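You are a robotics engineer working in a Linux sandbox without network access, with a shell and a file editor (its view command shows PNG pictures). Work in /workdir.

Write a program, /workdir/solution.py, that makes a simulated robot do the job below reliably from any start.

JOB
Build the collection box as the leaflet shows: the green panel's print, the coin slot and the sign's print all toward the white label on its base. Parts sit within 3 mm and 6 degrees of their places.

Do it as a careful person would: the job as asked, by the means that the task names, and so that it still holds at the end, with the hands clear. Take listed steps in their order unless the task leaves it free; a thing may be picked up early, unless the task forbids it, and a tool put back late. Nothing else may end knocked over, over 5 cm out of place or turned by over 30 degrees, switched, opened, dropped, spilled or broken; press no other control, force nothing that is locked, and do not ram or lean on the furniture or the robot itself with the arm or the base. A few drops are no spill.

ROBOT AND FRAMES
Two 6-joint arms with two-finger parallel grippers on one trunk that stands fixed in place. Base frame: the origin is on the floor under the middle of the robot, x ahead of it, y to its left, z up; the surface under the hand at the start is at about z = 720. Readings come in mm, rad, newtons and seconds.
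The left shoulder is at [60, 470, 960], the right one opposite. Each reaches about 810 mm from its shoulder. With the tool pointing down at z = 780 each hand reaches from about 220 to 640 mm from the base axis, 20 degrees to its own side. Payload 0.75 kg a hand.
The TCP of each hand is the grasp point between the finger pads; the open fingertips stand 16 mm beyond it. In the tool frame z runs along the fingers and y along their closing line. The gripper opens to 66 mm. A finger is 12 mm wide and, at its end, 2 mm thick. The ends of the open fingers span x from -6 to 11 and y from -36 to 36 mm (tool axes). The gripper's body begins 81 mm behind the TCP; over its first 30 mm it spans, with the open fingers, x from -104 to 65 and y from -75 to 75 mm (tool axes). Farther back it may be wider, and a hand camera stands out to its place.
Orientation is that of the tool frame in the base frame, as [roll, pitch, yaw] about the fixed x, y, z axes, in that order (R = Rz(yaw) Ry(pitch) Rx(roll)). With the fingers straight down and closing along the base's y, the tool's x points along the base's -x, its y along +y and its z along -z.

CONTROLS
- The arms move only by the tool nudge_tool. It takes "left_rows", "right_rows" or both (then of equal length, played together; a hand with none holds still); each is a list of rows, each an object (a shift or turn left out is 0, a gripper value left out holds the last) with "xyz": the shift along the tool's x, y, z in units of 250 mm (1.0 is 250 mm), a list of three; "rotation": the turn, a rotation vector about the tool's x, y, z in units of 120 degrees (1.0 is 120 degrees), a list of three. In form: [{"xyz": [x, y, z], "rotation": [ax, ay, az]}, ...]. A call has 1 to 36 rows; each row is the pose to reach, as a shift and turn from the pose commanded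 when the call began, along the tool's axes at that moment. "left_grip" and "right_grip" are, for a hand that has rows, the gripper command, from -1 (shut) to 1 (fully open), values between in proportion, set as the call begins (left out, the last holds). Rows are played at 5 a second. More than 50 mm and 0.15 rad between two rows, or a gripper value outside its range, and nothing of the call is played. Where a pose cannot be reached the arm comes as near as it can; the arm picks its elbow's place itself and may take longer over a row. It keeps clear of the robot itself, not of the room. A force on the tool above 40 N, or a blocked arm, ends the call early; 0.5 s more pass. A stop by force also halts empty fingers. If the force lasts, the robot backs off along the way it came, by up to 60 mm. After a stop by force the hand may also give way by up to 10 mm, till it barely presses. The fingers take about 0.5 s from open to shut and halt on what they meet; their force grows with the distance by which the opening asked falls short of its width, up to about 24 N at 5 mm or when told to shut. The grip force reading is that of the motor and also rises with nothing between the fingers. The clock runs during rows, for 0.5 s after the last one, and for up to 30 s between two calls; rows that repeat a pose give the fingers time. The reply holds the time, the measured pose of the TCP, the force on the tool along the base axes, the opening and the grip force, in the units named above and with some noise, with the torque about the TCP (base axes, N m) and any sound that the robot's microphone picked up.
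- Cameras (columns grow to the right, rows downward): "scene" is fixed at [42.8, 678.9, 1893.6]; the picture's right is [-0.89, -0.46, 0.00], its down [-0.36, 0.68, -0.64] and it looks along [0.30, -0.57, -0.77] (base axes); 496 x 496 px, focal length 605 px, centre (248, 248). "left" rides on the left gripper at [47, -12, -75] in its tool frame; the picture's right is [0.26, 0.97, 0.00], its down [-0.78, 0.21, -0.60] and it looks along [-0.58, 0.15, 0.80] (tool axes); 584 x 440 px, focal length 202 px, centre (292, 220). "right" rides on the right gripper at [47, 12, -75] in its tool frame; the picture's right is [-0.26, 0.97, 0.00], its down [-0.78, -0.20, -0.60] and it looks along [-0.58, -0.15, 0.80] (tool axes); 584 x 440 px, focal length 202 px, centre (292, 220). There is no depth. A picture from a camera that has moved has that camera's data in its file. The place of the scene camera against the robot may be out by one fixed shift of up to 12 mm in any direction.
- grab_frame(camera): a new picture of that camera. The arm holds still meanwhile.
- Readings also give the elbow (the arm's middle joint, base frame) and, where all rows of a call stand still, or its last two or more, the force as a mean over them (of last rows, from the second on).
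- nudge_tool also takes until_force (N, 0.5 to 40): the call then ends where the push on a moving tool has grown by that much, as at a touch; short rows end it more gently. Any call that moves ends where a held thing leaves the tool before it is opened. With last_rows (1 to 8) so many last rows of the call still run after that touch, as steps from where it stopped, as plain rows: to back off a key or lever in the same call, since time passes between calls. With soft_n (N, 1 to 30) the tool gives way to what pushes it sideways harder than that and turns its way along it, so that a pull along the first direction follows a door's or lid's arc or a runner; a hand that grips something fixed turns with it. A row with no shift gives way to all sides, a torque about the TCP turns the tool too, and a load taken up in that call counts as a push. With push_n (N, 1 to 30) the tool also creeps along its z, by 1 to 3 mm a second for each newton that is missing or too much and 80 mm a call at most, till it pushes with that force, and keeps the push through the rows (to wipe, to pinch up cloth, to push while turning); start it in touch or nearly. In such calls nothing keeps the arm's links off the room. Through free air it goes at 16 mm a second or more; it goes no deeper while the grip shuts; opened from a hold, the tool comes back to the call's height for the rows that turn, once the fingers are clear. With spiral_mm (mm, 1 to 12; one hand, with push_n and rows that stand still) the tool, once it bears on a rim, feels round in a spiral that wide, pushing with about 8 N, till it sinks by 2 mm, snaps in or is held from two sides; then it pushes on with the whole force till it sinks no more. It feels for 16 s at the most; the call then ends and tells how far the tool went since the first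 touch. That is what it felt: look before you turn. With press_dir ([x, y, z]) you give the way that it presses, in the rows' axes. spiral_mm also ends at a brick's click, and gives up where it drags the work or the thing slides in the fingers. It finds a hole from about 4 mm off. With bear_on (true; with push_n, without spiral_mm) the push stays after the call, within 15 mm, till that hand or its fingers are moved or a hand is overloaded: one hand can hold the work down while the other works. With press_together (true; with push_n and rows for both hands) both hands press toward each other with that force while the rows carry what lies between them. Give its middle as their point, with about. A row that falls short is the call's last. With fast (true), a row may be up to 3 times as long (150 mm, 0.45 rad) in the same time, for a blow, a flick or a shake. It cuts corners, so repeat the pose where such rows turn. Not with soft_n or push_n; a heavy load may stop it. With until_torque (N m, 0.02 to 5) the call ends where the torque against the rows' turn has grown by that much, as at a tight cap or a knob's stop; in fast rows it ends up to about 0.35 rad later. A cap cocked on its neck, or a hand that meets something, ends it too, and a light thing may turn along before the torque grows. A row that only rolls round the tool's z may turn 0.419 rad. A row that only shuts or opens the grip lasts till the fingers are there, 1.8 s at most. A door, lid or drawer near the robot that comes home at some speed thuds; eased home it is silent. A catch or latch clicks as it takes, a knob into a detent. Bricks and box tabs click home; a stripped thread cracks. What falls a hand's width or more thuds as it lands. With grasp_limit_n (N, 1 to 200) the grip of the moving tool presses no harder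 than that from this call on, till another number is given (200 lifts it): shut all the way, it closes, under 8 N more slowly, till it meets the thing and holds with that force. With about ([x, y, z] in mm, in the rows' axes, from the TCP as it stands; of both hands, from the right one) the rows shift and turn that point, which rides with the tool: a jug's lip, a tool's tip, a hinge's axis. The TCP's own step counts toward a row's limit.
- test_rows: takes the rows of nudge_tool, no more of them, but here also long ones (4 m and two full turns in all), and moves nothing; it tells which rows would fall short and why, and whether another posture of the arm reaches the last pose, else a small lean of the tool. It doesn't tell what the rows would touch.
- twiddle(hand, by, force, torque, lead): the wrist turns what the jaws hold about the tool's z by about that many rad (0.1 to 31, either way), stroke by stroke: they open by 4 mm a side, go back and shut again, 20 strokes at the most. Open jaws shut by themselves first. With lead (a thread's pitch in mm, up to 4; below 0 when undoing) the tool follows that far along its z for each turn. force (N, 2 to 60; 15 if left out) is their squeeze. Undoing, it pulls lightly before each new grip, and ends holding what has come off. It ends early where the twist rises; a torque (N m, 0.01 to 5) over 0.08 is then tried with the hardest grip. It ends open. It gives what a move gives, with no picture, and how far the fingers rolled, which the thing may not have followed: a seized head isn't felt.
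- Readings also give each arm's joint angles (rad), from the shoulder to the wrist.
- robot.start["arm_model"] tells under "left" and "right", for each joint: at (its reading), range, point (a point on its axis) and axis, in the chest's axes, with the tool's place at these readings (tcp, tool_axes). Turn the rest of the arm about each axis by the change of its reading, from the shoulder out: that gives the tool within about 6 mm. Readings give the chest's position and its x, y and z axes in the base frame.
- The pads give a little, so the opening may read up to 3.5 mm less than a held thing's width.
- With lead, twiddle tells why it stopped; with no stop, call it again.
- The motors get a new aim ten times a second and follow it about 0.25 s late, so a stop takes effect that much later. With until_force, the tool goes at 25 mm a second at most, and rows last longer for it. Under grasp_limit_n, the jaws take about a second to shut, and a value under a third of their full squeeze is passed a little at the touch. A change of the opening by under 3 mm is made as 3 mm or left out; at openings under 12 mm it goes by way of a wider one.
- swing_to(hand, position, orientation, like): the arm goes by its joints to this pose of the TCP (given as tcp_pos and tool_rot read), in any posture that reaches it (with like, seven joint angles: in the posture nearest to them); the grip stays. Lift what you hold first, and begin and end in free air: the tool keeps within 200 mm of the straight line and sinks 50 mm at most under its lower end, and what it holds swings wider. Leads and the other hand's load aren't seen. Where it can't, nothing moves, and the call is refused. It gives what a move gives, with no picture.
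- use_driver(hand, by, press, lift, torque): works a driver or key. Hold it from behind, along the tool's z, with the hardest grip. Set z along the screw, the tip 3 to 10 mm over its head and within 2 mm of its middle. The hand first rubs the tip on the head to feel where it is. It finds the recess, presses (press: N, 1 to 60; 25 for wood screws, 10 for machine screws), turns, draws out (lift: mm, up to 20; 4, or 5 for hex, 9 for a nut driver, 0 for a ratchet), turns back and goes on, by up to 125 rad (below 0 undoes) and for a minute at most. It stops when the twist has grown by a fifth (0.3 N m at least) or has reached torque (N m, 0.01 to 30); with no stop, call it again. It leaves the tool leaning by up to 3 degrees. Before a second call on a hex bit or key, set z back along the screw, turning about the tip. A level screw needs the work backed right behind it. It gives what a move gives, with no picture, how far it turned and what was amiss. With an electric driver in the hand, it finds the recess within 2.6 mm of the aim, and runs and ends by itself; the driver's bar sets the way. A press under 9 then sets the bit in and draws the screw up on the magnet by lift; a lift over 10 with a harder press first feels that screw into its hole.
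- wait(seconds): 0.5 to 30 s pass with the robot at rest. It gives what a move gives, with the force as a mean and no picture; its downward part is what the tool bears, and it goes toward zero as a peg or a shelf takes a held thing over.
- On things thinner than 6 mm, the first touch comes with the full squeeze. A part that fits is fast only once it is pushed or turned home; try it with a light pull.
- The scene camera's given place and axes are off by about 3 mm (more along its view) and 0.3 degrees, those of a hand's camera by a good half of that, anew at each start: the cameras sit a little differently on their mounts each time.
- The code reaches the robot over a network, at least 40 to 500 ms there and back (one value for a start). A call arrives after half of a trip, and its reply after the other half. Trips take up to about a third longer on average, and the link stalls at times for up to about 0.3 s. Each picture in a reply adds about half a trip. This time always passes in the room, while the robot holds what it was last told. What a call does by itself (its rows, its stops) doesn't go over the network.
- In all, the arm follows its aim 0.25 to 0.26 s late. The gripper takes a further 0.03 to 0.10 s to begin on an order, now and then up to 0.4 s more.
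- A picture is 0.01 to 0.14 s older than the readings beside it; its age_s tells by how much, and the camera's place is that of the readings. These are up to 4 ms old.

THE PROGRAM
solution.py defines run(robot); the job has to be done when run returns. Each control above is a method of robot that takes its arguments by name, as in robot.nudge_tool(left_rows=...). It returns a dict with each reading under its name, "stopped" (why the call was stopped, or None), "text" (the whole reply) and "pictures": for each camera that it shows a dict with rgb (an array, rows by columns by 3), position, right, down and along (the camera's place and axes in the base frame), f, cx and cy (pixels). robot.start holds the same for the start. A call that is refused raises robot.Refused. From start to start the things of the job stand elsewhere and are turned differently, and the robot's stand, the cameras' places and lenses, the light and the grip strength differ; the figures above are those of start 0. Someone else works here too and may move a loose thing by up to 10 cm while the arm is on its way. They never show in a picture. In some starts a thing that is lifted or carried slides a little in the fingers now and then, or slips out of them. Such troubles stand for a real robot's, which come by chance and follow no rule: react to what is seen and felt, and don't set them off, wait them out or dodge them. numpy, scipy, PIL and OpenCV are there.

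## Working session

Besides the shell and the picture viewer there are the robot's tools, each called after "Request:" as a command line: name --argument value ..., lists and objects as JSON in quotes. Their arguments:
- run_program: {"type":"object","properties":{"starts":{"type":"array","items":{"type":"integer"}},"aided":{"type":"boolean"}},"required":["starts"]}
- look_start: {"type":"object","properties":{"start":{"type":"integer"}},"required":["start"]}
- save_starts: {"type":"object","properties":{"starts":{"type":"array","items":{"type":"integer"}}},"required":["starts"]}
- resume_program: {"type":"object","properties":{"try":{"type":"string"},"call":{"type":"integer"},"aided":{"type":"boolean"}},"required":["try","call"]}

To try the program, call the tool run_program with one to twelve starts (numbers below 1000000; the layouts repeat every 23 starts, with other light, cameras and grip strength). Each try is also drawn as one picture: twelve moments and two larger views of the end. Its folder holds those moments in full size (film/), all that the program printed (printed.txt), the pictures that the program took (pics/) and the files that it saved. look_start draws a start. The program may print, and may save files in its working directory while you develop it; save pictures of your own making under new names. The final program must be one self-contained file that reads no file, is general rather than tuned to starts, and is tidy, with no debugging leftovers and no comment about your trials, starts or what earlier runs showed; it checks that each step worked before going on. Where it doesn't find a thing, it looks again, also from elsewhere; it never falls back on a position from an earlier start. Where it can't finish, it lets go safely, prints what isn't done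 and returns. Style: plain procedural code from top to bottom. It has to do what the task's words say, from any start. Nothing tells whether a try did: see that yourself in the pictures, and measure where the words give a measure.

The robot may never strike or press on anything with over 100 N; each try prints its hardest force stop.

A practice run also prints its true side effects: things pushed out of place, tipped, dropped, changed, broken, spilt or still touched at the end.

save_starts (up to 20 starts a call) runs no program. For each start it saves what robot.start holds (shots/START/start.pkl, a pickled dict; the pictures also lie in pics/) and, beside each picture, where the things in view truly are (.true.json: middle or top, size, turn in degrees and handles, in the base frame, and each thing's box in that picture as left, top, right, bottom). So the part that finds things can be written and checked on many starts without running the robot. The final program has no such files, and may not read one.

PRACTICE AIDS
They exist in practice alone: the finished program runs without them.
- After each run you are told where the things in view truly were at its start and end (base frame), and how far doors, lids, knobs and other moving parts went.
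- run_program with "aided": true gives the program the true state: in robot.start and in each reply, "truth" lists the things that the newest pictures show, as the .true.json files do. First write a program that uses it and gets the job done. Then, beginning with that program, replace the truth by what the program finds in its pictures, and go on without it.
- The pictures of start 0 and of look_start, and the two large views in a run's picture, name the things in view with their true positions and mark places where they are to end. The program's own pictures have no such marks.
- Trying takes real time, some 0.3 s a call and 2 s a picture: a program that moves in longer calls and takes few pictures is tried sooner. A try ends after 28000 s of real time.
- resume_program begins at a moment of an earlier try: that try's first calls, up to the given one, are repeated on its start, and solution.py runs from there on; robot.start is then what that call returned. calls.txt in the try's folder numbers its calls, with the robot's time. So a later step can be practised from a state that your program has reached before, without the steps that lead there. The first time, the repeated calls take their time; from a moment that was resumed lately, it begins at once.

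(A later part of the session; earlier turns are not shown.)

Request:
run_program --starts '[0]' --aided true

```text
start 0: the program ran to its end; ended at 43 s after 33 calls; force stops 0; side effects: none; picture: runs/004_start0/film.png
truly, at the start (base frame, mm): collection box base middle [518.0, -82.0, 732.0], turned -53.0 degrees; grooved post middle [325.0, -234.0, 784.0], turned 105.0 degrees; grooved post middle [340.0, -292.0, 784.0], turned -165.0 degrees; grooved post middle [356.0, -350.0, 784.0], turned 105.0 degrees; grooved post middle [371.0, -408.0, 784.0], turned 15.0 degrees; front panel middle [511.0, -339.0, 775.0], turned -82.0 degrees; side pane middle [529.0, -462.0, 775.0], turned -82.0 degrees; back panel middle [600.0, -326.0, 775.0], turned -82.0 degrees; side pane middle [614.0, -449.0, 775.0], turned -82.0 degrees; slotted lid middle [469.0, 123.0, 738.0], turned -92.0 degrees; egg-shaped sign middle [441.0, 325.0, 776.0], turned -54.0 degrees; post block middle [348.0, -321.0, 733.0], turned -75.0 degrees; panel block middle [562.0, -394.0, 730.0], turned -82.0 degrees; cross arm middle [540.0, -600.0, 771.0], turned 0.0 degrees; branch stand middle [540.0, -600.0, 759.0], turned -90.0 degrees; candelabrum stem middle [470.0, -685.0, 772.0], turned -90.0 degrees
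truly, at the end (base frame, mm): collection box base middle [518.0, -82.0, 732.0], turned -53.0 degrees; grooved post middle [325.0, -234.0, 784.0], turned 105.0 degrees; grooved post middle [340.0, -292.0, 784.0], turned -165.0 degrees; grooved post middle [356.0, -350.0, 784.0], turned 105.0 degrees; grooved post middle [371.0, -408.0, 784.0], turned 15.0 degrees; front panel middle [511.0, -339.0, 775.0], turned -82.0 degrees; side pane middle [529.0, -462.0, 775.0], turned -82.0 degrees; back panel middle [600.0, -326.0, 775.0], turned -82.0 degrees; side pane middle [614.0, -449.0, 775.0], turned -82.0 degrees; slotted lid middle [469.0, 123.0, 738.0], turned -92.0 degrees; egg-shaped sign middle [441.0, 325.0, 776.0], turned -54.0 degrees; sign block middle [443.0, 326.0, 729.0], turned -54.0 degrees; post block middle [348.0, -321.0, 733.0], turned -75.0 degrees; panel block middle [562.0, -394.0, 730.0], turned -82.0 degrees; cross arm middle [540.0, -600.0, 771.0], turned 0.0 degrees; branch stand middle [540.0, -600.0, 759.0], turned -90.0 degrees
[{'name': 'collection box base', 'centre': [518.0, -82.0, 732.0], 'size': [144.0, 145.0, 25.0], 'yaw': -53.0, 'tilt': 0, 'foot_top_z': [720.0, 745.0]}, {'name': 'grooved post', 'centre': [325.0, -234.0, 784.0], 'size': [20.0, 20.0, 116.0], 'yaw': 105.0, 'tilt': 0, 'foot_top_z': [726.0, 842.0]}]
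right t 2.1 err [-1.7 -3.7 -1. ] [-0.5  0.4  0.1] None [-8.2, -3.9, 0.3] []
taken
dict_keys(['stopped', 'text', 'taken', 'truth', 'pictures'])
right t 4.4 err [1.3 3.4 0.2] [ 0.1 -0.5 -0.1] None [-8.6, -2.7, -0.1] []
right t 7.0 err [-1.   0.5 -0.3] [ 0.2  0.7 -0.1] None [-10.4, -2.2, 0.8] []
right t 9.7 err [1.8 1.3 0.2] [-0.  -0.3  0.2] None [-17.6, -2.5, -0.9] []
right t 12.4 err [ 1.  -1.7 -4. ] [ 0.1  0.3 -0.2] None [10.1, 0.6, 1.6] []
left t 15.2 err [-0.3 -1.2  8.5] [-0.7 -0.2 -0. ] None [0.1, -0.5, 4.1] []
clock: 15.2
left_tcp_pos: [519.7, 98.8, 908.5]
left_tool_rot: [-3.128, 0.44, -3.136]
left_wrist_force: [0.1, -0.5, 4.1]
left_mean force: [1.7, -1.25, 3.83]
left_ft_torque: [0.13, 0.14, -0.02]
left_finger_gap: 66.0
left_finger_force: 0.0
left_joint angles: [0.777, 0.674, 0.0, 1.127, -0.344, 1.037, 0.908]
left_elbow: [226.9, 306.1, 1157.0]
right_tcp_pos: [401.0, -401.7, 976.0]
right_tool_rot: [3.14, -0.005, 3.138]
right_wrist_force: [9.2, -0.5, 1.5]
right_mean force: [10.29, 0.84, 0.95]
right_ft_torque: [0.05, 0.09, 0.07]
right_finger_gap: 66.0
right_finger_force: 0.0
right_joint angles: [0.195, 0.003, 0.0, 1.85, 0.003, 1.293, 0.197]
right_elbow: [120.0, -458.1, 1259.9]
left joints allow a turn about the tool's z of: [3.84, -2.094]
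chest position: [0.1, -0.1, 959.9]
chest axes: [[1.0, 0.0, 0.0], [0.0, 1.0, 0.0], [0.0, 0.0, 1.0]]
left t 17.7 err [ 1.3 -2.  -6.4] [-0.4  0.2  0.3] None [4.1, -3.6, 1.6] []
left t 20.2 err [  0.1   3.6 -12.2] [0.7 1.4 0.1] None [16.0, -9.3, -0.3] []
left t 22.4 err [-1.6 92.6  9.6] [-0.  -0.6 -0.6] None [-6.0, 5.0, 1.5] []
left t 25.4 err [  1.3   3.3 -12.2] [0.9 0.6 0.6] None [14.2, -11.8, -4.6] []
left t 27.9 err [-0.1 -5.2 11.4] [-1.  -1.2 -0.8] None [3.0, -2.4, 0.5] []
left t 30.5 err [ -5.6   5.1 -13.3] [1.5 1.6 0.3] None [0.9, -1.8, -5.6] []
left t 32.9 err [-24.8  94.9  -7.8] [-0.5 -0.6  0.3] None [-7.3, 9.9, 1.4] []
left t 34.4 err [-43.9  94.3  30.6] [-0.5 -0.7  0.3] None [2.3, -2.2, 1.0] []
left t 36.0 err [-23.8  94.3  -9.8] [ -0.5 -25.7   0.4] None [2.8, -2.2, 2.2] []
left t 39.9 err [-3.3 -3.4 -5. ] [-0.3  0.7 -0. ] None [9.5, -4.0, -2.1] []
left t 42.6 err [1.5 2.1 6.4] [-0.3 -1.   0.1] None [1.8, 0.1, 2.3] []
```

```bash
cd /workdir; ls runs/004_start0 runs/004_start0/pics; cat runs/004_start0/calls.txt | cut -c1-250
```

```text
runs/004_start0:
calls.txt
film
film.png
log.pkl
pics
printed.txt
solution.py

runs/004_start0/pics:
000_left.json
000_left.png
000_right.json
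000_right.png
000_scene.json
000_scene.png
002_right.json
002_right.png
004_right.json
004_right.png
007_right.json
007_right.png
009_right.json
009_right.png
013_left.json
013_left.png
016_left.json
016_left.png
018_left.json
018_left.png
020_left.json
020_left.png
023_left.json
023_left.png
025_left.json
025_left.png
028_left.json
028_left.png
030_left.json
030_left.png
032_left.json
032_left.png
035_left.json
035_left.png
037_left.json
037_left.png
040_left.json
040_left.png
1 2.1 s nudge_tool
2 2.4 s grab_frame
3 4.4 s nudge_tool
4 4.7 s grab_frame
5 7.0 s nudge_tool
6 7.3 s grab_frame
7 9.7 s nudge_tool
8 10.0 s grab_frame
9 12.4 s nudge_tool
10 15.2 s nudge_tool
11 15.5 s grab_frame
12 17.7 s nudge_tool
13 18.0 s grab_frame
14 20.2 s nudge_tool
15 20.5 s grab_frame
16 22.4 s nudge_tool
17 22.7 s grab_frame
18 25.4 s nudge_tool
19 25.7 s grab_frame
20 27.9 s nudge_tool
21 28.3 s grab_frame
22 30.5 s nudge_tool
23 30.9 s grab_frame
24 32.9 s nudge_tool
25 33.2 s grab_frame
26 34.4 s nudge_tool
27 34.8 s grab_frame
28 36.0 s nudge_tool
29 36.3 s grab_frame
30 39.9 s nudge_tool
31 40.3 s grab_frame
32 42.6 s nudge_tool
33 43.0 s grab_frame
```

View /workdir/runs/004_start0/film.png

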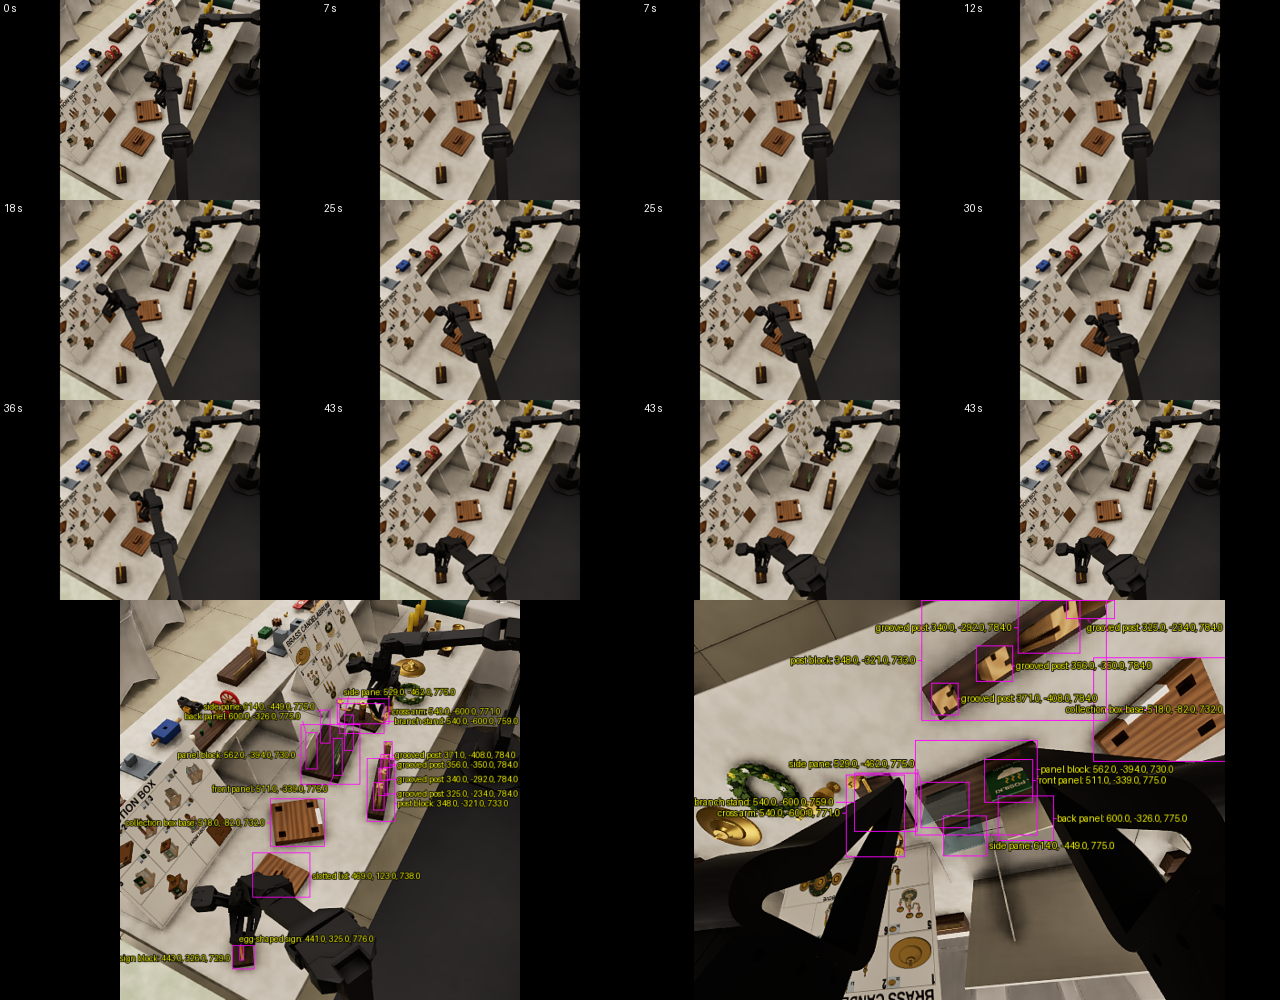

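```bash
cd /workdir; cat > dev/v.py <<'E'
import sys,cv2,numpy as np
# v.py out scale cols files... ; file may be path:x0,y0,x1,y1
out,sc,cols=sys.argv[1],float(sys.argv[2]),int(sys.argv[3])
ims=[]
for f in sys.argv[4:]:
    crop=None
    if ':' in f: f,c=f.split(':'); crop=list(map(int,c.split(',')))
    im=cv2.imread(f)
    if crop: im=im[crop[1]:crop[3],crop[0]:crop[2]]
    im=cv2.resize(im,None,fx=sc,fy=sc,interpolation=cv2.INTER_CUBIC if sc>1 else cv2.INTER_AREA)
    cv2.putText(im,f.split('/')[-1][:-4],(3,12),0,0.45,(0,255,255),1)
    ims.append(im)
H=max(i.shape[0] for i in ims);W=max(i.shape[1] for i in ims)
ims=[cv2.copyMakeBorder(i,0,H-i.shape[0],0,W-i.shape[1],0) for i in ims]
while len(ims)%cols: ims.append(np.zeros_like(ims[0]))
cv2.imwrite(out,np.vstack([np.hstack(ims[i:i+cols]) for i in range(0,len(ims),cols)]))
E
P=runs/004_start0/pics
python3 dev/v.py dev/m.png 1 3 $P/002_right.png $P/004_right.png $P/007_right.png $P/009_right.png $P/016_left.png $P/023_left.png $P/025_left.png $P/028_left.png $P/040_left.png
python3 -c "
import cv2
im=cv2.imread('$P/016_left.png')[::-1,::-1]
im2=cv2.imread('$P/018_left.png')[::-1,::-1]
import numpy as np
cv2.imwrite('dev/m2.png',cv2.resize(np.hstack([im[60:400,60:500],im2[60:400,60:500]]),None,fx=2,fy=2,interpolation=cv2.INTER_CUBIC))"
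```

```text
(no output)
```

View /workdir/dev/m.png

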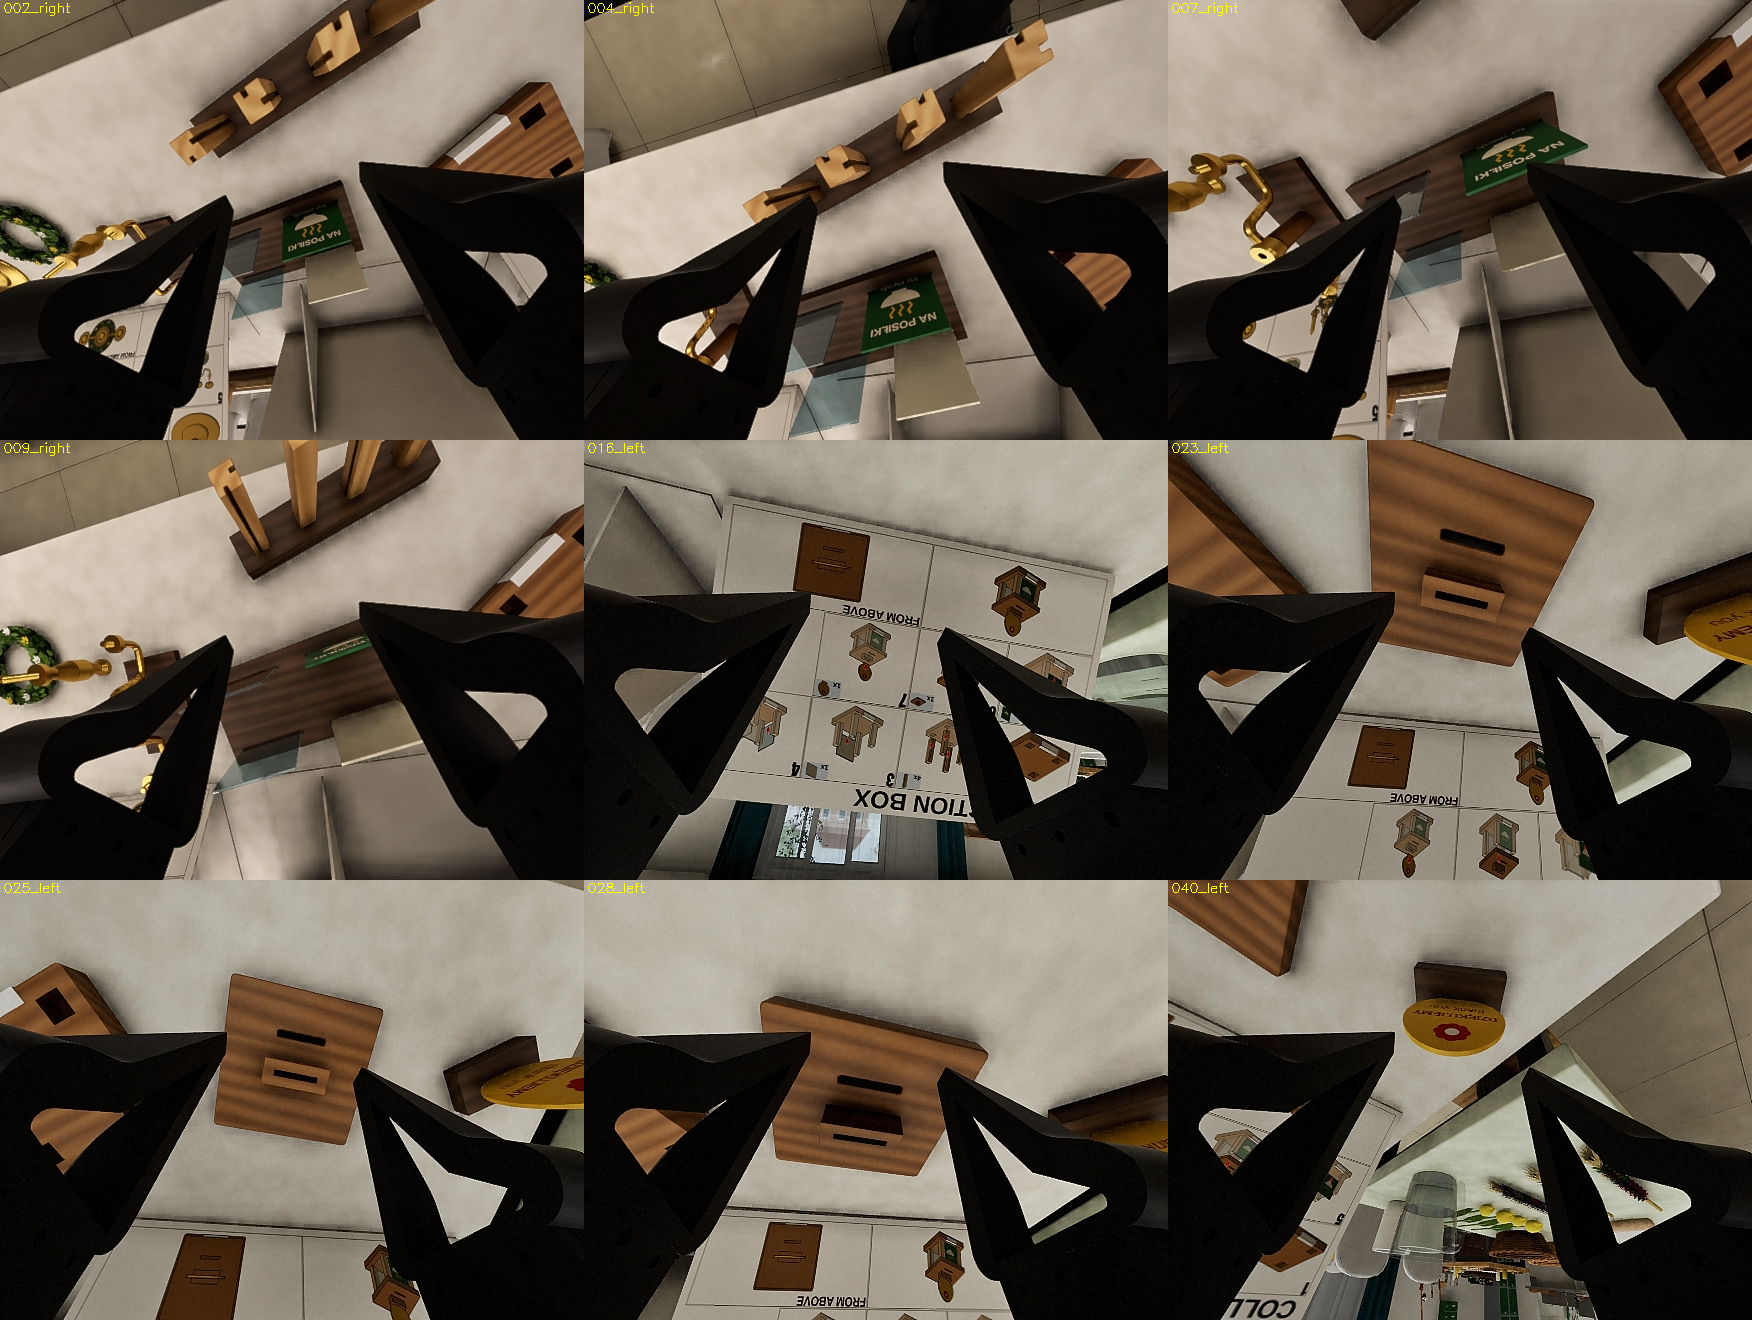

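View /workdir/dev/m2.png

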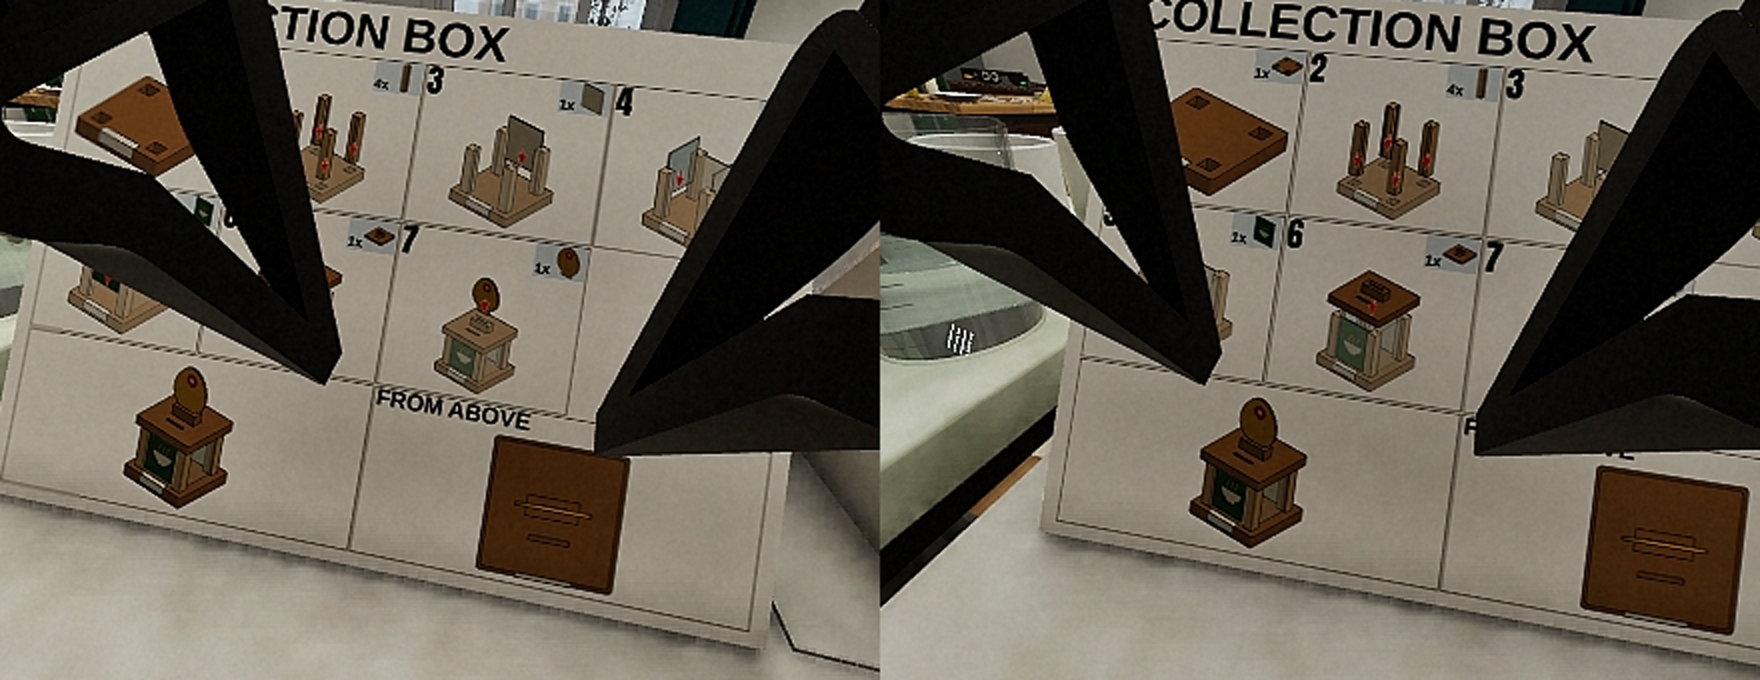

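```bash
cd /workdir; cat > dev/explib.py <<'E'
import numpy as np, pickle, time
from scipy.spatial.transform import Rotation as Rot
S={'cmd':{}}; LOG=[]
def pose(h):
    r=S['r']; return Rot.from_euler('xyz',r[h+'_tool_rot']).as_matrix(), np.array(r[h+'_tcp_pos'],float)
def down(yaw=0,pitch=0,roll=0):
    return (Rot.from_euler('z',yaw,degrees=True)*Rot.from_euler('y',pitch,degrees=True)*Rot.from_euler('x',roll,degrees=True)).as_matrix()@np.diag([-1.,1,-1])
def rec(kind,h,r,**k):
    S['r']=r; LOG.append(dict(kind=kind,h=h,r={a:b for a,b in r.items() if a!='pictures'},cmd=dict(S['cmd']),**k))
def swing(h,p,R):
    r=S['robot'].swing_to(hand=h,position=[float(x) for x in p],orientation=[float(x) for x in Rot.from_matrix(R).as_euler('xyz')])
    S['cmd'][h]=(R,np.array(p,float)); rec('swing',h,r); rep(h)
def rep(h):
    R,p=S['cmd'][h]; R1,p1=pose(h)
    if S.get('quiet'): return
    print(h[0],S['r']['clock'],'err',np.round(p1-p,1),np.round(np.degrees(Rot.from_matrix(R1@R.T).as_rotvec()),1),S['r']['stopped'],S['r'][h+'_wrist_force'],S['r'][h+'_finger_gap'],S['r'][h+'_finger_force'],[k for k in S['r'] if 'sound' in k])
def move(h,p,R,step=30,hold=2,grip=None,**kw):
    R0,p0=S['cmd'][h]; p=np.array(p,float)
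    d=R0.T@(p-p0); w=Rot.from_matrix(R0.T@R).as_rotvec()
    n=int(max(1,np.ceil(np.linalg.norm(d)/step),np.ceil(np.linalg.norm(w)/0.12)))
    rows=[{'xyz':list(d*min(1,(i+1)/n)/250),'rotation':list(w*min(1,(i+1)/n)/np.radians(120))} for i in range(n+hold)]
    if grip is not None: kw[h+'_grip']=grip
    r=S['robot'].nudge_tool(**{h+'_rows':rows},**kw)
    S['cmd'][h]=(R,p); rec('move',h,r); rep(h)
def goto(h,p,R,n=2,**kw):
    p=np.array(p,float); move(h,p,R,**kw)
    for i in range(n):
        R1,p1=pose(h); Rc,pc=S['cmd'][h]
        move(h,pc+(p-p1),R@R1.T@Rc)
def shot(h,tag=''):
    r=S['robot'].grab_frame(camera=h); p=r['pictures'][h]
    LOG.append(dict(kind='shot',h=h,tag=tag,pic=p,truth=r.get('truth'),r={a:b for a,b in S['r'].items() if a!='pictures'},cmd=dict(S['cmd']))); return p
def begin(robot):
    S['robot']=robot; S['r']=robot.start
    for h in('left','right'): S['cmd'][h]=pose(h)
    LOG.append(dict(kind='start',r=robot.start))
def end():
    pickle.dump(LOG,open('log.pkl','wb'))
E
cat > dev/e2.py <<'E'
def run(robot):
    begin(robot)
    try:
        swing('left',[300,250,950],down(-20))
        P=np.array([400,-130,900.]);R=down(0)
        swing('right',P,R); print(S['r']['text']); shot('right')
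        S['quiet']=True
        for ax in range(3):
            e=np.eye(3)[ax]
            for k in [10,20,16,12,8,4,0,-4,-8,-12,-16,-20,-10,0]:
                move('right',P+e*k,R)
                if k in(20,-20,0): shot('right','t%d %d'%(ax,k))
        for ax in range(3):
            e=np.eye(3)[ax]
            for k in [6,5,4,3,2,0,-3,-6,0]:
                move('right',P,Rot.from_rotvec(e*np.radians(k)).as_matrix()@R)
                if k in(6,-6): shot('right','r%d %d'%(ax,k))
        for p,R in [([440,-110,830],down(0)),([440,-110,800],down(37)),([480,-100,800],down(37,-10)),([470,-120,830],down(80)),([450,-100,830],down(-45)),([450,-110,850],down(120)),([500,-70,830],down(37,-20)),([440,-110,850],down(37,20))]:
            move('right',p,R); shot('right','base')
        move('right',[400,-200,920],down(0))
        for p,R in [([356,-350,880],down(0)),([356,-350,875],down(15)),([390,-350,880],down(15)),([356,-350,875],down(105)),([356,-350,875],down(-75)),([310,-350,875],down(15)),([330,-234,875],down(15))]:
            move('right',p,R); shot('right','post')
        for p,R in [([511,-339,900],down(8)),([511,-339,880],down(98)),([529,-462,880],down(98)),([600,-326,880],down(98)),([614,-449,880],down(98)),([560,-400,880],down(30)),([560,-400,880],down(-82)),([529,-462,860],down(-82))]:
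            move('right',p,R); shot('right','panel')
    finally: end()
E
cat dev/explib.py dev/e2.py > solution.py
```

```text
(no output)
```

Request:
run_program --starts '[0]'

```text
start 0: the program ran to its end; ended at 197 s after 137 calls; force stops 0; side effects: none; picture: runs/005_start0/film.png
truly, at the start (base frame, mm): collection box base middle [518.0, -82.0, 732.0], turned -53.0 degrees; grooved post middle [325.0, -234.0, 784.0], turned 105.0 degrees; grooved post middle [340.0, -292.0, 784.0], turned -165.0 degrees; grooved post middle [356.0, -350.0, 784.0], turned 105.0 degrees; grooved post middle [371.0, -408.0, 784.0], turned 15.0 degrees; front panel middle [511.0, -339.0, 775.0], turned -82.0 degrees; side pane middle [529.0, -462.0, 775.0], turned -82.0 degrees; back panel middle [600.0, -326.0, 775.0], turned -82.0 degrees; side pane middle [614.0, -449.0, 775.0], turned -82.0 degrees; slotted lid middle [469.0, 123.0, 738.0], turned -92.0 degrees; egg-shaped sign middle [441.0, 325.0, 776.0], turned -54.0 degrees; post block middle [348.0, -321.0, 733.0], turned -75.0 degrees; panel block middle [562.0, -394.0, 730.0], turned -82.0 degrees; cross arm middle [540.0, -600.0, 771.0], turned 0.0 degrees; branch stand middle [540.0, -600.0, 759.0], turned -90.0 degrees; candelabrum stem middle [470.0, -685.0, 772.0], turned -90.0 degrees
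truly, at the end (base frame, mm): collection box base middle [518.0, -82.0, 732.0], turned -53.0 degrees; grooved post middle [325.0, -234.0, 784.0], turned 105.0 degrees; grooved post middle [340.0, -292.0, 784.0], turned -165.0 degrees; grooved post middle [356.0, -350.0, 784.0], turned 105.0 degrees; grooved post middle [371.0, -408.0, 784.0], turned 15.0 degrees; front panel middle [511.0, -339.0, 775.0], turned -82.0 degrees; side pane middle [529.0, -462.0, 775.0], turned -82.0 degrees; back panel middle [600.0, -326.0, 775.0], turned -82.0 degrees; side pane middle [614.0, -449.0, 775.0], turned -82.0 degrees; slotted lid middle [469.0, 123.0, 738.0], turned -92.0 degrees; egg-shaped sign middle [441.0, 325.0, 776.0], turned -54.0 degrees; panel block middle [562.0, -394.0, 730.0], turned -82.0 degrees; cross arm middle [540.0, -600.0, 771.0], turned 0.0 degrees; branch stand middle [540.0, -600.0, 759.0], turned -90.0 degrees; candelabrum stem middle [470.0, -685.0, 772.0], turned -90.0 degrees; post block middle [348.0, -321.0, 733.0], turned -75.0 degrees
l 2.5 err [-1.9 -0.5 -7.5] [1.  1.  0.1] None [6.1, -6.7, 0.5] 66.0 0.0 []
r 4.3 err [-4.9 -4.3 -8.4] [-1.1  1.2  0.4] None [-8.2, -8.6, 0.4] 66.0 0.2 []
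clock: 4.3
left_tcp_pos: [298.0, 249.7, 942.4]
left_tool_rot: [3.131, -0.023, 2.794]
left_wrist_force: [7.0, -6.5, 0.0]
left_ft_torque: [0.07, 0.12, 0.15]
left_finger_gap: 66.0
left_finger_force: 0.0
left_joint angles: [0.747, -0.019, 0.0, 1.998, 0.0, 1.187, 0.398]
left_elbow: [99.8, 432.9, 1261.0]
right_tcp_pos: [395.1, -134.3, 891.6]
right_tool_rot: [-3.122, -0.021, -3.135]
right_wrist_force: [-8.2, -8.6, 0.4]
right_ft_torque: [-0.09, 0.06, 0.11]
right_finger_gap: 66.0
right_finger_force: 0.2
right_joint angles: [0.785, 0.508, 0.0, 1.408, 0.0, 1.253, 0.778]
right_elbow: [200.0, -330.0, 1192.9]
chest position: [0.1, -0.1, 959.9]
chest axes: [[1.0, 0.0001, 0.0], [-0.0001, 1.0, 0.0], [0.0, 0.0, 1.0]]
```

```bash
cd /workdir; cat > dev/kin.py <<'E'
import numpy as np, pickle
from scipy.spatial.transform import Rotation as Rot
np.set_printoptions(precision=2,suppress=True,linewidth=200)
J=[0,1,3,4,5,6]
def fk(m,q,chest=np.array([0,0,960.])):
    R=np.eye(3); t=np.zeros(3); ax=[];pt=[]
    for k,j in enumerate(J):
        a=np.array(m['axis'][j]);a/=np.linalg.norm(a); p=np.array(m['point'][j])
        ax.append(R@a); pt.append(R@p+t)
        Rj=Rot.from_rotvec(a*(q[k]-m['at'][j])).as_matrix()
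        t=t+R@(p-Rj@p); R=R@Rj
    P=R@np.array(m['tcp'])+t
    Jac=np.array([np.r_[np.cross(a,P-p),a] for a,p in zip(ax,pt)]).T
    return R@Rot.from_matrix(np.array(m['tool_axes']).T).as_matrix(),P+chest,Jac
def ik(m,R,p,q):
    q=np.array(q,float)
    for i in range(30):
        R1,p1,Jc=fk(m,q); q=q+np.linalg.solve(Jc,np.r_[p-p1,Rot.from_matrix(R@R1.T).as_rotvec()])*0.7
    return q
E
cat > dev/a2.py <<'E'
from kin import *
L=pickle.load(open('../runs/005_start0/log.pkl','rb')); m=L[0]['r']['arm_model']['right']
for e in L[2:]:
    if e['kind']=='shot' or e['h']!='right': continue
    r=e['r']; q=np.array(r['right_joint angles'])[J]; R,p,Jc=fk(m,q)
    Rr=Rot.from_euler('xyz',r['right_tool_rot']).as_matrix(); pr=np.array(r['right_tcp_pos'])
    qm=ik(m,Rr,pr,q); qc=ik(m,*e['cmd']['right'],q)
    tau=Jc.T@np.r_[np.array(r['right_mean force'] if 'right_mean force' in r else r['right_wrist_force'])/1000,r['right_ft_torque']]
    print(e['cmd']['right'][1],'fkerr %.1f'%np.linalg.norm(p-pr),'dp',np.round(pr-e['cmd']['right'][1],1),'q',np.round((qm-[.785,.508,1.408,0,1.253,.778])*1000).astype(int),'e',np.round((qc-qm)*1000).astype(int),'tau',np.round(tau,1))
E
cd dev; python3 a2.py | sed -n '1,72p' | cut -c1-170
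```

```text
[ 400. -130.  900.] fkerr 0.9 dp [-4.9 -4.3 -8.4] q [1 0 1 2 0 0] e [ -1  -7 -18  -1  -4   7] tau [-0.   0.7  3.6 -0.1  2.5 -0.1]
[ 410. -130.  900.] fkerr 0.5 dp [-4.2 -2.5 -9. ] q [-12  27 -43   0  14  -5] e [ -3 -11 -14   1   0  -3] tau [0.2 1.1 3.8 0.1 2.4 0.1]
[ 420. -130.  900.] fkerr 0.8 dp [-4.1 -3.1 -9. ] q [-27  52 -85   1  33 -20] e [ -1 -10 -14   0  -1  -2] tau [0.3 1.  3.8 0.2 2.5 0.1]
[ 416. -130.  900.] fkerr 0.5 dp [ 0.2 -2.9 -9.7] q [-27  52 -83   0  27 -19] e [  4 -20   0   1  -3   2] tau [-0.1 -1.1 -1.8 -0.1 -0.9 -0.1]
[ 412. -130.  900.] fkerr 0.8 dp [  0.4  -3.7 -14.1] q [-24  51 -66   2  19 -16] e [  6 -29   0  -1  -2   5] tau [-0.1 -0.7 -3.2 -0.1 -2.2 -0.1]
[ 408. -130.  900.] fkerr 0.2 dp [ -0.5  -4.3 -17.4] q [-17  47 -47   1  12 -12] e [  6 -35  -2   0  -2   7] tau [-0.3 -0.1 -3.9 -0.2 -2.9 -0.1]
[ 404. -130.  900.] fkerr 0.4 dp [ -0.9  -4.1 -17.1] q [-10  35 -27   1   2  -5] e [  5 -33  -5   0   1   6] tau [-0.1 -0.2 -3.9 -0.1 -2.8 -0.1]
[ 400. -130.  900.] fkerr 0.5 dp [ -0.2  -4.3 -17. ] q [ -6  26 -13   1  -4  -1] e [  6 -34  -3   0   0   7] tau [-0.2 -0.4 -3.9 -0.1 -2.7 -0.1]
[ 396. -130.  900.] fkerr 0.8 dp [ -0.1  -3.4 -16.1] q [ 1 18 -2  1 -6  8] e [  5 -35   2   0  -4   4] tau [-0.2 -0.3 -3.9 -0.2 -2.8 -0.1]
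[ 392. -130.  900.] fkerr 0.4 dp [ -0.4  -3.9 -15.1] q [  7   6  15   1 -11  12] e [  5 -32   0  -1  -5   6] tau [-0.1  0.  -3.6 -0.2 -2.7 -0.2]
[ 388. -130.  900.] fkerr 0.3 dp [ -0.2  -3.8 -15. ] q [ 13  -3  30  -1 -18  19] e [  5 -32   0   1  -4   5] tau [-0.2  0.  -3.8 -0.2 -2.8 -0.1]
[ 384. -130.  900.] fkerr 0.6 dp [ -0.4  -4.3 -16. ] q [ 18 -11  48   1 -26  23] e [  6 -33  -2   0  -2   7] tau [-0.2 -0.2 -3.8 -0.1 -2.7 -0.1]
[ 380. -130.  900.] fkerr 0.2 dp [  0.4  -3.7 -15.5] q [ 25 -18  58   0 -31  31] e [  6 -34   2   1  -3   5] tau [-0.1 -0.2 -3.8 -0.2 -2.7 -0.1]
[ 390. -130.  900.] fkerr 0.3 dp [ -5.1  -3.7 -10.4] q [ 18 -20  42   0 -21  24] e [ -3 -11 -20   1   2  -3] tau [0.3 1.1 3.  0.2 1.6 0.1]
[ 400. -130.  900.] fkerr 0.3 dp [-5.2 -3.3 -8.3] q [ 3 -1  3  0 -4 11] e [ -3  -6 -20   0   1  -5] tau [0.  1.2 4.  0.1 2.4 0.1]
[ 400. -120.  900.] fkerr 0.4 dp [-2.6 -5.8 -8.1] q [ 10  22 -38   0  13  16] e [  4  -5 -19   0   0   5] tau [-0.2  1.   3.8 -0.1  2.4 -0.1]
[ 400. -110.  900.] fkerr 0.6 dp [-3.1 -5.6 -8.9] q [ 25  47 -77   1  28  31] e [  3  -5 -22   0   3   4] tau [-0.1  1.2  4.  -0.1  2.5 -0.1]
[ 400. -114.  900.] fkerr 0.6 dp [-2.8 -1.2 -9.2] q [ 25  47 -77   2  25  31] e [ -2 -16  -5  -1  -1  -1] tau [-0.  -1.1 -1.9 -0.  -0.8  0. ]
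[ 400. -118.  900.] fkerr 0.5 dp [ -3.6  -0.8 -13.5] q [ 22  47 -61   1  17  27] e [ -4 -25  -4   0  -1  -3] tau [ 0.2 -0.6 -3.2  0.1 -2.1  0.1]
[ 400. -122.  900.] fkerr 0.3 dp [ -3.4  -1.8 -16.9] q [ 15  45 -45   0  11  20] e [ -3 -33  -4   1  -1  -2] tau [ 0.3 -0.4 -4.   0.2 -2.9  0.1]
[ 400. -126.  900.] fkerr 0.7 dp [ -2.8  -1.5 -16.3] q [  8  36 -32   1   6  15] e [ -2 -34   0   0  -3  -3] tau [ 0.3 -0.4 -4.   0.2 -2.8  0.1]
[ 400. -130.  900.] fkerr 0.5 dp [ -3.3  -1.4 -17.2] q [  3  27 -13   0  -3  11] e [ -3 -34  -3   0   0  -4] tau [ 0.2 -0.2 -3.9  0.2 -2.8  0.2]
[ 400. -134.  900.] fkerr 0.4 dp [ -2.6  -0.8 -16.1] q [-3 19 -4  0 -5  4] e [ -3 -36   3   1  -5  -3] tau [ 0.2 -0.1 -3.6  0.1 -2.6  0.1]
[ 400. -138.  900.] fkerr 0.3 dp [ -3.4  -0.9 -16.5] q [ -8   8  16   0 -14  -1] e [ -4 -34  -1   1  -2  -4] tau [ 0.3 -0.2 -3.8  0.2 -2.7  0.1]
[ 400. -142.  900.] fkerr 1.1 dp [ -3.5  -0.7 -16.3] q [-14  -2  33   1 -22  -9] e [ -4 -33  -2   0   0  -3] tau [ 0.2 -0.1 -3.6  0.1 -2.6  0.1]
[ 400. -146.  900.] fkerr 0.2 dp [ -2.2  -0.9 -15.9] q [-21  -8  41  -1 -23 -14] e [ -2 -36   4   1  -5  -4] tau [ 0.2 -0.2 -3.8  0.1 -2.7  0.1]
[ 400. -150.  900.] fkerr 0.4 dp [ -2.2  -1.7 -16.5] q [-30 -18  61   1 -33 -23] e [  0 -35  -1  -1  -1  -1] tau [ 0.3 -0.2 -3.8  0.2 -2.7  0.1]
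[ 400. -140.  900.] fkerr 0.2 dp [ -1.4  -6.2 -10. ] q [-23 -18  37   2 -18 -18] e [  8 -13 -14  -1  -1   9] tau [-0.2  1.3  3.1 -0.2  1.6 -0.1]
[ 400. -130.  900.] fkerr 0.7 dp [-2.1 -5.2 -8.2] q [-5  0  0  2 -4 -1] e [  5  -8 -16  -1   1   7] tau [-0.3  1.   3.7 -0.2  2.3 -0.1]
[ 400. -130.  910.] fkerr 0.8 dp [ -2.5  -5.2 -13.3] q [ -4   2 -20   1  26   0] e [  4 -20 -14   0  -2   6] tau [-0.3  1.6  2.9 -0.2  1.5 -0.1]
[ 400. -130.  920.] fkerr 0.5 dp [ -2.  -5. -18.] q [ -5   1 -37   2  50  -1] e [  5 -29 -14  -1   3   7] tau [-0.1  2.1  2.3 -0.1  0.7 -0.1]
[ 400. -130.  916.] fkerr 0.4 dp [ -1.2  -4.  -13.9] q [ -4   2 -38   1  45   0] e [  4 -26  -6   0  -4   6] tau [-0.1  0.9  0.7 -0.1  0.2 -0.1]
[ 400. -130.  912.] fkerr 0.6 dp [  0.4  -2.6 -10.1] q [ -4   0 -36   1  31   2] e [  5 -20  -1   0  -1   4] tau [-0.1 -0.8 -1.6 -0.1 -0.8 -0.1]
[ 400. -130.  908.] fkerr 0.7 dp [ 1.3 -1.6 -6.5] q [ -4   1 -35   1  23   1] e [  4 -17   5   0  -4   5] tau [-0.3 -1.4 -1.9 -0.2 -0.7 -0.1]
[ 400. -130.  904.] fkerr 1.1 dp [ 0.  -2.6 -6. ] q [ -3   0 -22   0  12   2] e [  4 -12  -1   1  -5   4] tau [-0.2 -1.2 -1.7 -0.2 -0.6 -0. ]
[ 400. -130.  900.] fkerr 0.3 dp [ 0.5 -2.  -4.5] q [ -4   3 -17   1   0   2] e [  4 -10   1   0  -3   4] tau [-0.3 -1.8 -1.4 -0.2 -0.2 -0.1]
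[ 400. -130.  896.] fkerr 0.9 dp [ 0.7 -2.2 -3.8] q [ -4   5  -9   1 -13   1] e [ 4 -7 -1  0 -1  5] tau [-0.1 -1.8 -1.4 -0.1 -0.2 -0.1]
[ 400. -130.  892.] fkerr 0.3 dp [ 0.2 -2.6 -4.5] q [ -4  10  -1   1 -23   1] e [ 4 -8 -2  0 -2  5] tau [-0.1 -1.9 -1.6 -0.1 -0.3 -0.1]
[ 400. -130.  888.] fkerr 0.2 dp [ 0.8 -1.8 -5.1] q [ -4  19   0   1 -33   2] e [  4 -12   3   0  -3   5] tau [-0.1 -1.8 -1.1 -0.1 -0.  -0. ]
[ 400. -130.  884.] fkerr 0.6 dp [ 0.7 -2.  -4.3] q [ -4  22   6   1 -42   1] e [  4 -11   3   0  -5   5] tau [-0.1 -1.8 -1.4 -0.1 -0.2 -0.1]
[ 400. -130.  880.] fkerr 0.4 dp [ 0.2 -2.7 -5. ] q [ -4  25  17   1 -57   3] e [ 4 -9 -3  0 -1  3] tau [-0.2 -1.7 -1.3 -0.2 -0.1 -0.1]
[ 400. -130.  890.] fkerr 0.4 dp [ -2.8  -5.6 -14.8] q [ -4  26  15   1 -33   3] e [  4 -22 -15   0   2   3] tau [-0.   1.2  1.4 -0.1  0.5 -0.1]
[ 400. -130.  900.] fkerr 0.3 dp [ -3.9  -6.5 -20.9] q [-3 25  4  0 -9  4] e [  4 -32 -20   1   5   2] tau [-0.2  2.5  1.7 -0.1  0.1 -0. ]
[ 400. -130.  900.] fkerr 0.3 dp [ -2.5  -1.5 -16.5] q [ -28  -19   65   80 -107  -51] e [ -3 -34   0   5  -2  -6] tau [-0.   0.3 -3.3  0.1 -2.5  0.1]
[ 400. -130.  900.] fkerr 0.2 dp [ -3.2  -3.8 -16.7] q [-28 -19  64  73 -96 -49] e [  2 -27 -13  -3   4   4] tau [-0.   1.5  0.8 -0.  -0.2 -0. ]
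[ 400. -130.  900.] fkerr 0.4 dp [ -2.3  -5.2 -13.3] q [-25 -17  49  55 -71 -38] e [  4 -21 -11   0  -3   4] tau [-0.2  1.8  3.  -0.2  1.3 -0.1]
[ 400. -130.  900.] fkerr 0.6 dp [ -3.2  -5.8 -11.6] q [-20 -20  47  42 -62 -25] e [  5 -11 -22  -1   5   2] tau [-0.2  1.3  3.2 -0.1  1.7 -0. ]
[ 400. -130.  900.] fkerr 0.7 dp [-3.3 -4.8 -8.7] q [-13 -15  28  28 -38 -13] e [  3  -8 -17  -1  -1   0] tau [-0.2  1.   3.7 -0.1  2.3 -0.1]
[ 400. -130.  900.] fkerr 0.8 dp [-2.  -5.4 -8.4] q [ -6  -2   5   5 -11   4] e [  7  -5 -22  -4   8   2] tau [-0.1  1.   3.6 -0.1  2.3 -0.1]
[ 400. -130.  900.] fkerr 0.3 dp [-2.2 -5.4 -8.7] q [ 11  25 -38 -37  46  27] e [  5  -7 -20  -1   5   6] tau [-0.   1.1  3.8  0.   2.3 -0.1]
[ 400. -130.  900.] fkerr 0.6 dp [-2.4 -5.2 -8.3] q [ 26  53 -85 -71 106  53] e [  4  -8 -17  -1   0   1] tau [-0.4  1.   3.7 -0.   2.4 -0. ]
[ 400. -130.  900.] fkerr 0.4 dp [ -3.2  -1.2 -16.5] q [  4  25 -13  -2  -4  10] e [ -4 -32  -4   3   1  -4] tau [ 0.3 -0.  -3.6  0.1 -2.7  0.1]
[ 400. -130.  900.] fkerr 0.3 dp [-4.4 -3.8 -9.1] q [-29  51 -78  74 100 -43] e [ -1  -6 -23   0   6   1] tau [ 0.5  1.   3.7  0.   2.4 -0. ]
[ 400. -130.  900.] fkerr 0.3 dp [-1.8 -3.6 -9.2] q [-29  51 -80  65  92 -42] e [  4 -15  -7  -2  -4   8] tau [-0.2 -0.1  0.6 -0.1  0.6 -0.1]
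[ 400. -130.  900.] fkerr 0.5 dp [ -0.8  -3.7 -12.8] q [-25  51 -68  51  71 -33] e [  5 -24  -5  -1  -1   6] tau [-0.4 -0.8 -3.  -0.1 -2.  -0.1]
[ 400. -130.  900.] fkerr 0.5 dp [ -0.6  -3.1 -16.1] q [-20  52 -59  41  54 -26] e [  5 -34   1  -3  -2   7] tau [-0.5 -0.2 -3.7 -0.1 -2.7 -0. ]
[ 400. -130.  900.] fkerr 0.8 dp [ -1.2  -2.8 -16.8] q [-13  43 -41  28  31 -17] e [  3 -33  -3  -2   2   5] tau [-0.3 -0.3 -4.  -0.1 -2.9 -0.1]
[ 400. -130.  900.] fkerr 0.1 dp [ -1.3  -3.2 -16.1] q [ -3  28 -19   2   5   1] e [  3 -35   3  -2  -8   5] tau [-0.3 -0.1 -3.7 -0.1 -2.7 -0.1]
[ 400. -130.  900.] fkerr 0.2 dp [ -0.9  -2.7 -15.9] q [ 11   5  19 -34 -48  30] e [  5 -36   5  -6  -8   6] tau [-0.2 -0.2 -3.9 -0.1 -2.8 -0.1]
[ 400. -130.  900.] fkerr 0.3 dp [ -1.   -3.5 -15.1] q [  28  -24   68  -82 -108   64] e [  4 -30  -3  -1  -1   5] tau [-0.2 -0.1 -3.3 -0.3 -2.5 -0.1]
[ 400. -130.  900.] fkerr 0.3 dp [-4.1 -3.2 -8.2] q [ 1  0  1  1 -5  4] e [ -1  -7 -17   0   2   3] tau [0.1 1.  3.7 0.  2.3 0.1]
[ 400. -130.  900.] fkerr 0.5 dp [-3.2 -2.  -8.6] q [  3   5  -6  -1  -4 -94] e [ -2 -12 -10   1   0  -5] tau [0.1 0.2 1.3 0.1 1.  0.1]
[ 400. -130.  900.] fkerr 0.5 dp [-3.7 -2.1 -8.6] q [  2   5  -6   2  -1 -86] e [ -2 -12 -10  -1  -2   5] tau [ 0.2  0.4  1.7 -0.1  1.2 -0.1]
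[ 400. -130.  900.] fkerr 0.5 dp [-3.1 -2.8 -8.5] q [  1   3  -4  -1  -4 -66] e [ -1 -11 -12   1   0   2] tau [ 0.1 -0.   1.5  0.   1.1 -0.1]
[ 400. -130.  900.] fkerr 0.5 dp [-3.4 -2.7 -8.5] q [  2   3  -4   0  -4 -55] e [ -1 -10 -13   1   1   8] tau [ 0.1  0.3  2.2 -0.1  1.5 -0.1]
[ 400. -130.  900.] fkerr 0.5 dp [-3.6 -2.5 -8.5] q [  2   4  -5   1  -2 -39] e [ -1 -11 -11  -1  -1  11] tau [ 0.3  0.3  1.6 -0.1  1.  -0.2]
[ 400. -130.  900.] fkerr 0.6 dp [-2.7 -1.3 -8.6] q [  3   3  -3   0 -12  -4] e [ -2 -10 -13   1   9  10] tau [ 0.2 -0.5 -0.3 -0.1  0.1 -0.1]
[ 400. -130.  900.] fkerr 0.5 dp [-2.8 -2.1 -8.5] q [ 2  4 -6  0 -5 53] e [ -1 -12 -10   1   2   5] tau [ 0.2 -0.   0.5 -0.1  0.4 -0.1]
[ 400. -130.  900.] fkerr 0.5 dp [-3.2 -2.  -8.5] q [  2   4  -6   2  -5 102] e [ -1 -11 -11  -1   1   9] tau [ 0.2  0.1  1.6 -0.   1.1 -0.1]
[ 400. -130.  900.] fkerr 0.5 dp [-3.3 -1.9 -8.5] q [ 2  4 -5  2 -6 13] e [ -2 -11 -11  -1   2  -7] tau [0.2 0.2 1.7 0.1 1.1 0.1]
[ 440. -110.  830.] fkerr 0.2 dp [ -6.8  -4.  -10. ] q [ -24  237 -168    3  -65  -17] e [ -3  -9 -19  -2  -2  -3] tau [-0.   1.1  3.9  0.   2.8  0.1]
[ 440. -110.  800.] fkerr 0.3 dp [-2.4 -0.6 -6.2] q [ -24  286 -167    0 -132 -662] e [ -2 -12   0   0  -1  -5] tau [ 0.2 -1.7 -1.   0.1 -0.1  0.1]
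```

```bash
cd /workdir/dev; cat > a3.py <<'E'
from kin import *
np.set_printoptions(precision=4)
L=pickle.load(open('../runs/005_start0/log.pkl','rb'))
E=[e['r'] for e in L[3:] if e['kind']=='move']
for k in ['left_tcp_pos','left_tool_rot','left_joint angles','left_wrist_force','left_elbow','left_finger_gap']:
    A=np.array([r[k] for r in E]); print(k,A.std(0),np.diff(A,axis=0).std(0)/1.414)
import cv2
sh=[e for e in L if e['kind']=='shot' and e['tag'] in('base','post','panel')]
for i,e in enumerate(sh): cv2.imwrite(f's{i}.png',e['pic']['rgb'][...,::-1])
print(len(sh))
for e in sh[:6]:
    p=e['pic']; r=e['r']; R=Rot.from_euler('xyz',r['right_tool_rot']).as_matrix()
    print(R.T@(p['position']-r['right_tcp_pos']),R.T@p['right'],R.T@p['along'],p['f'])
E
python3 a3.py; python3 v.py m.png 1 3 s{1,2,4,7,9,11,16,17,22}.png
```

```text
left_tcp_pos [0.     0.0689 0.0459] [0.     0.0103 0.0073]
left_tool_rot [0. 0. 0.] [0. 0. 0.]
left_joint angles [0. 0. 0. 0. 0. 0. 0.] [0. 0. 0. 0. 0. 0. 0.]
left_wrist_force [0.5255 0.5334 0.5083] [0.4364 0.5104 0.5638]
left_elbow [0.3017 0.1006 0.067 ] [0.066  0.022  0.0147]
left_finger_gap 0.0 0.0
23
[ 47.0821  13.0373 -76.2073] [-0.2554  0.9668 -0.0022] [-0.5769 -0.1505  0.8028] 201.5
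[ 46.9733  12.7428 -76.2162] [-0.2544  0.9671 -0.002 ] [-0.5779 -0.1504  0.8022] 201.5
[ 46.8889  13.1503 -76.4019] [-0.2549  0.967  -0.002 ] [-0.5764 -0.1503  0.8032] 201.5
[ 47.2136  13.1654 -76.2346] [-0.2556  0.9668 -0.001 ] [-0.5785 -0.152   0.8014] 201.5
[ 47.0062  12.8557 -76.0453] [-0.2542  0.9671 -0.0005] [-0.5756 -0.1509  0.8037] 201.5
[ 46.9582  13.1967 -76.3005] [-0.2539  0.9672 -0.0002] [-0.5777 -0.1515  0.802 ] 201.5
```

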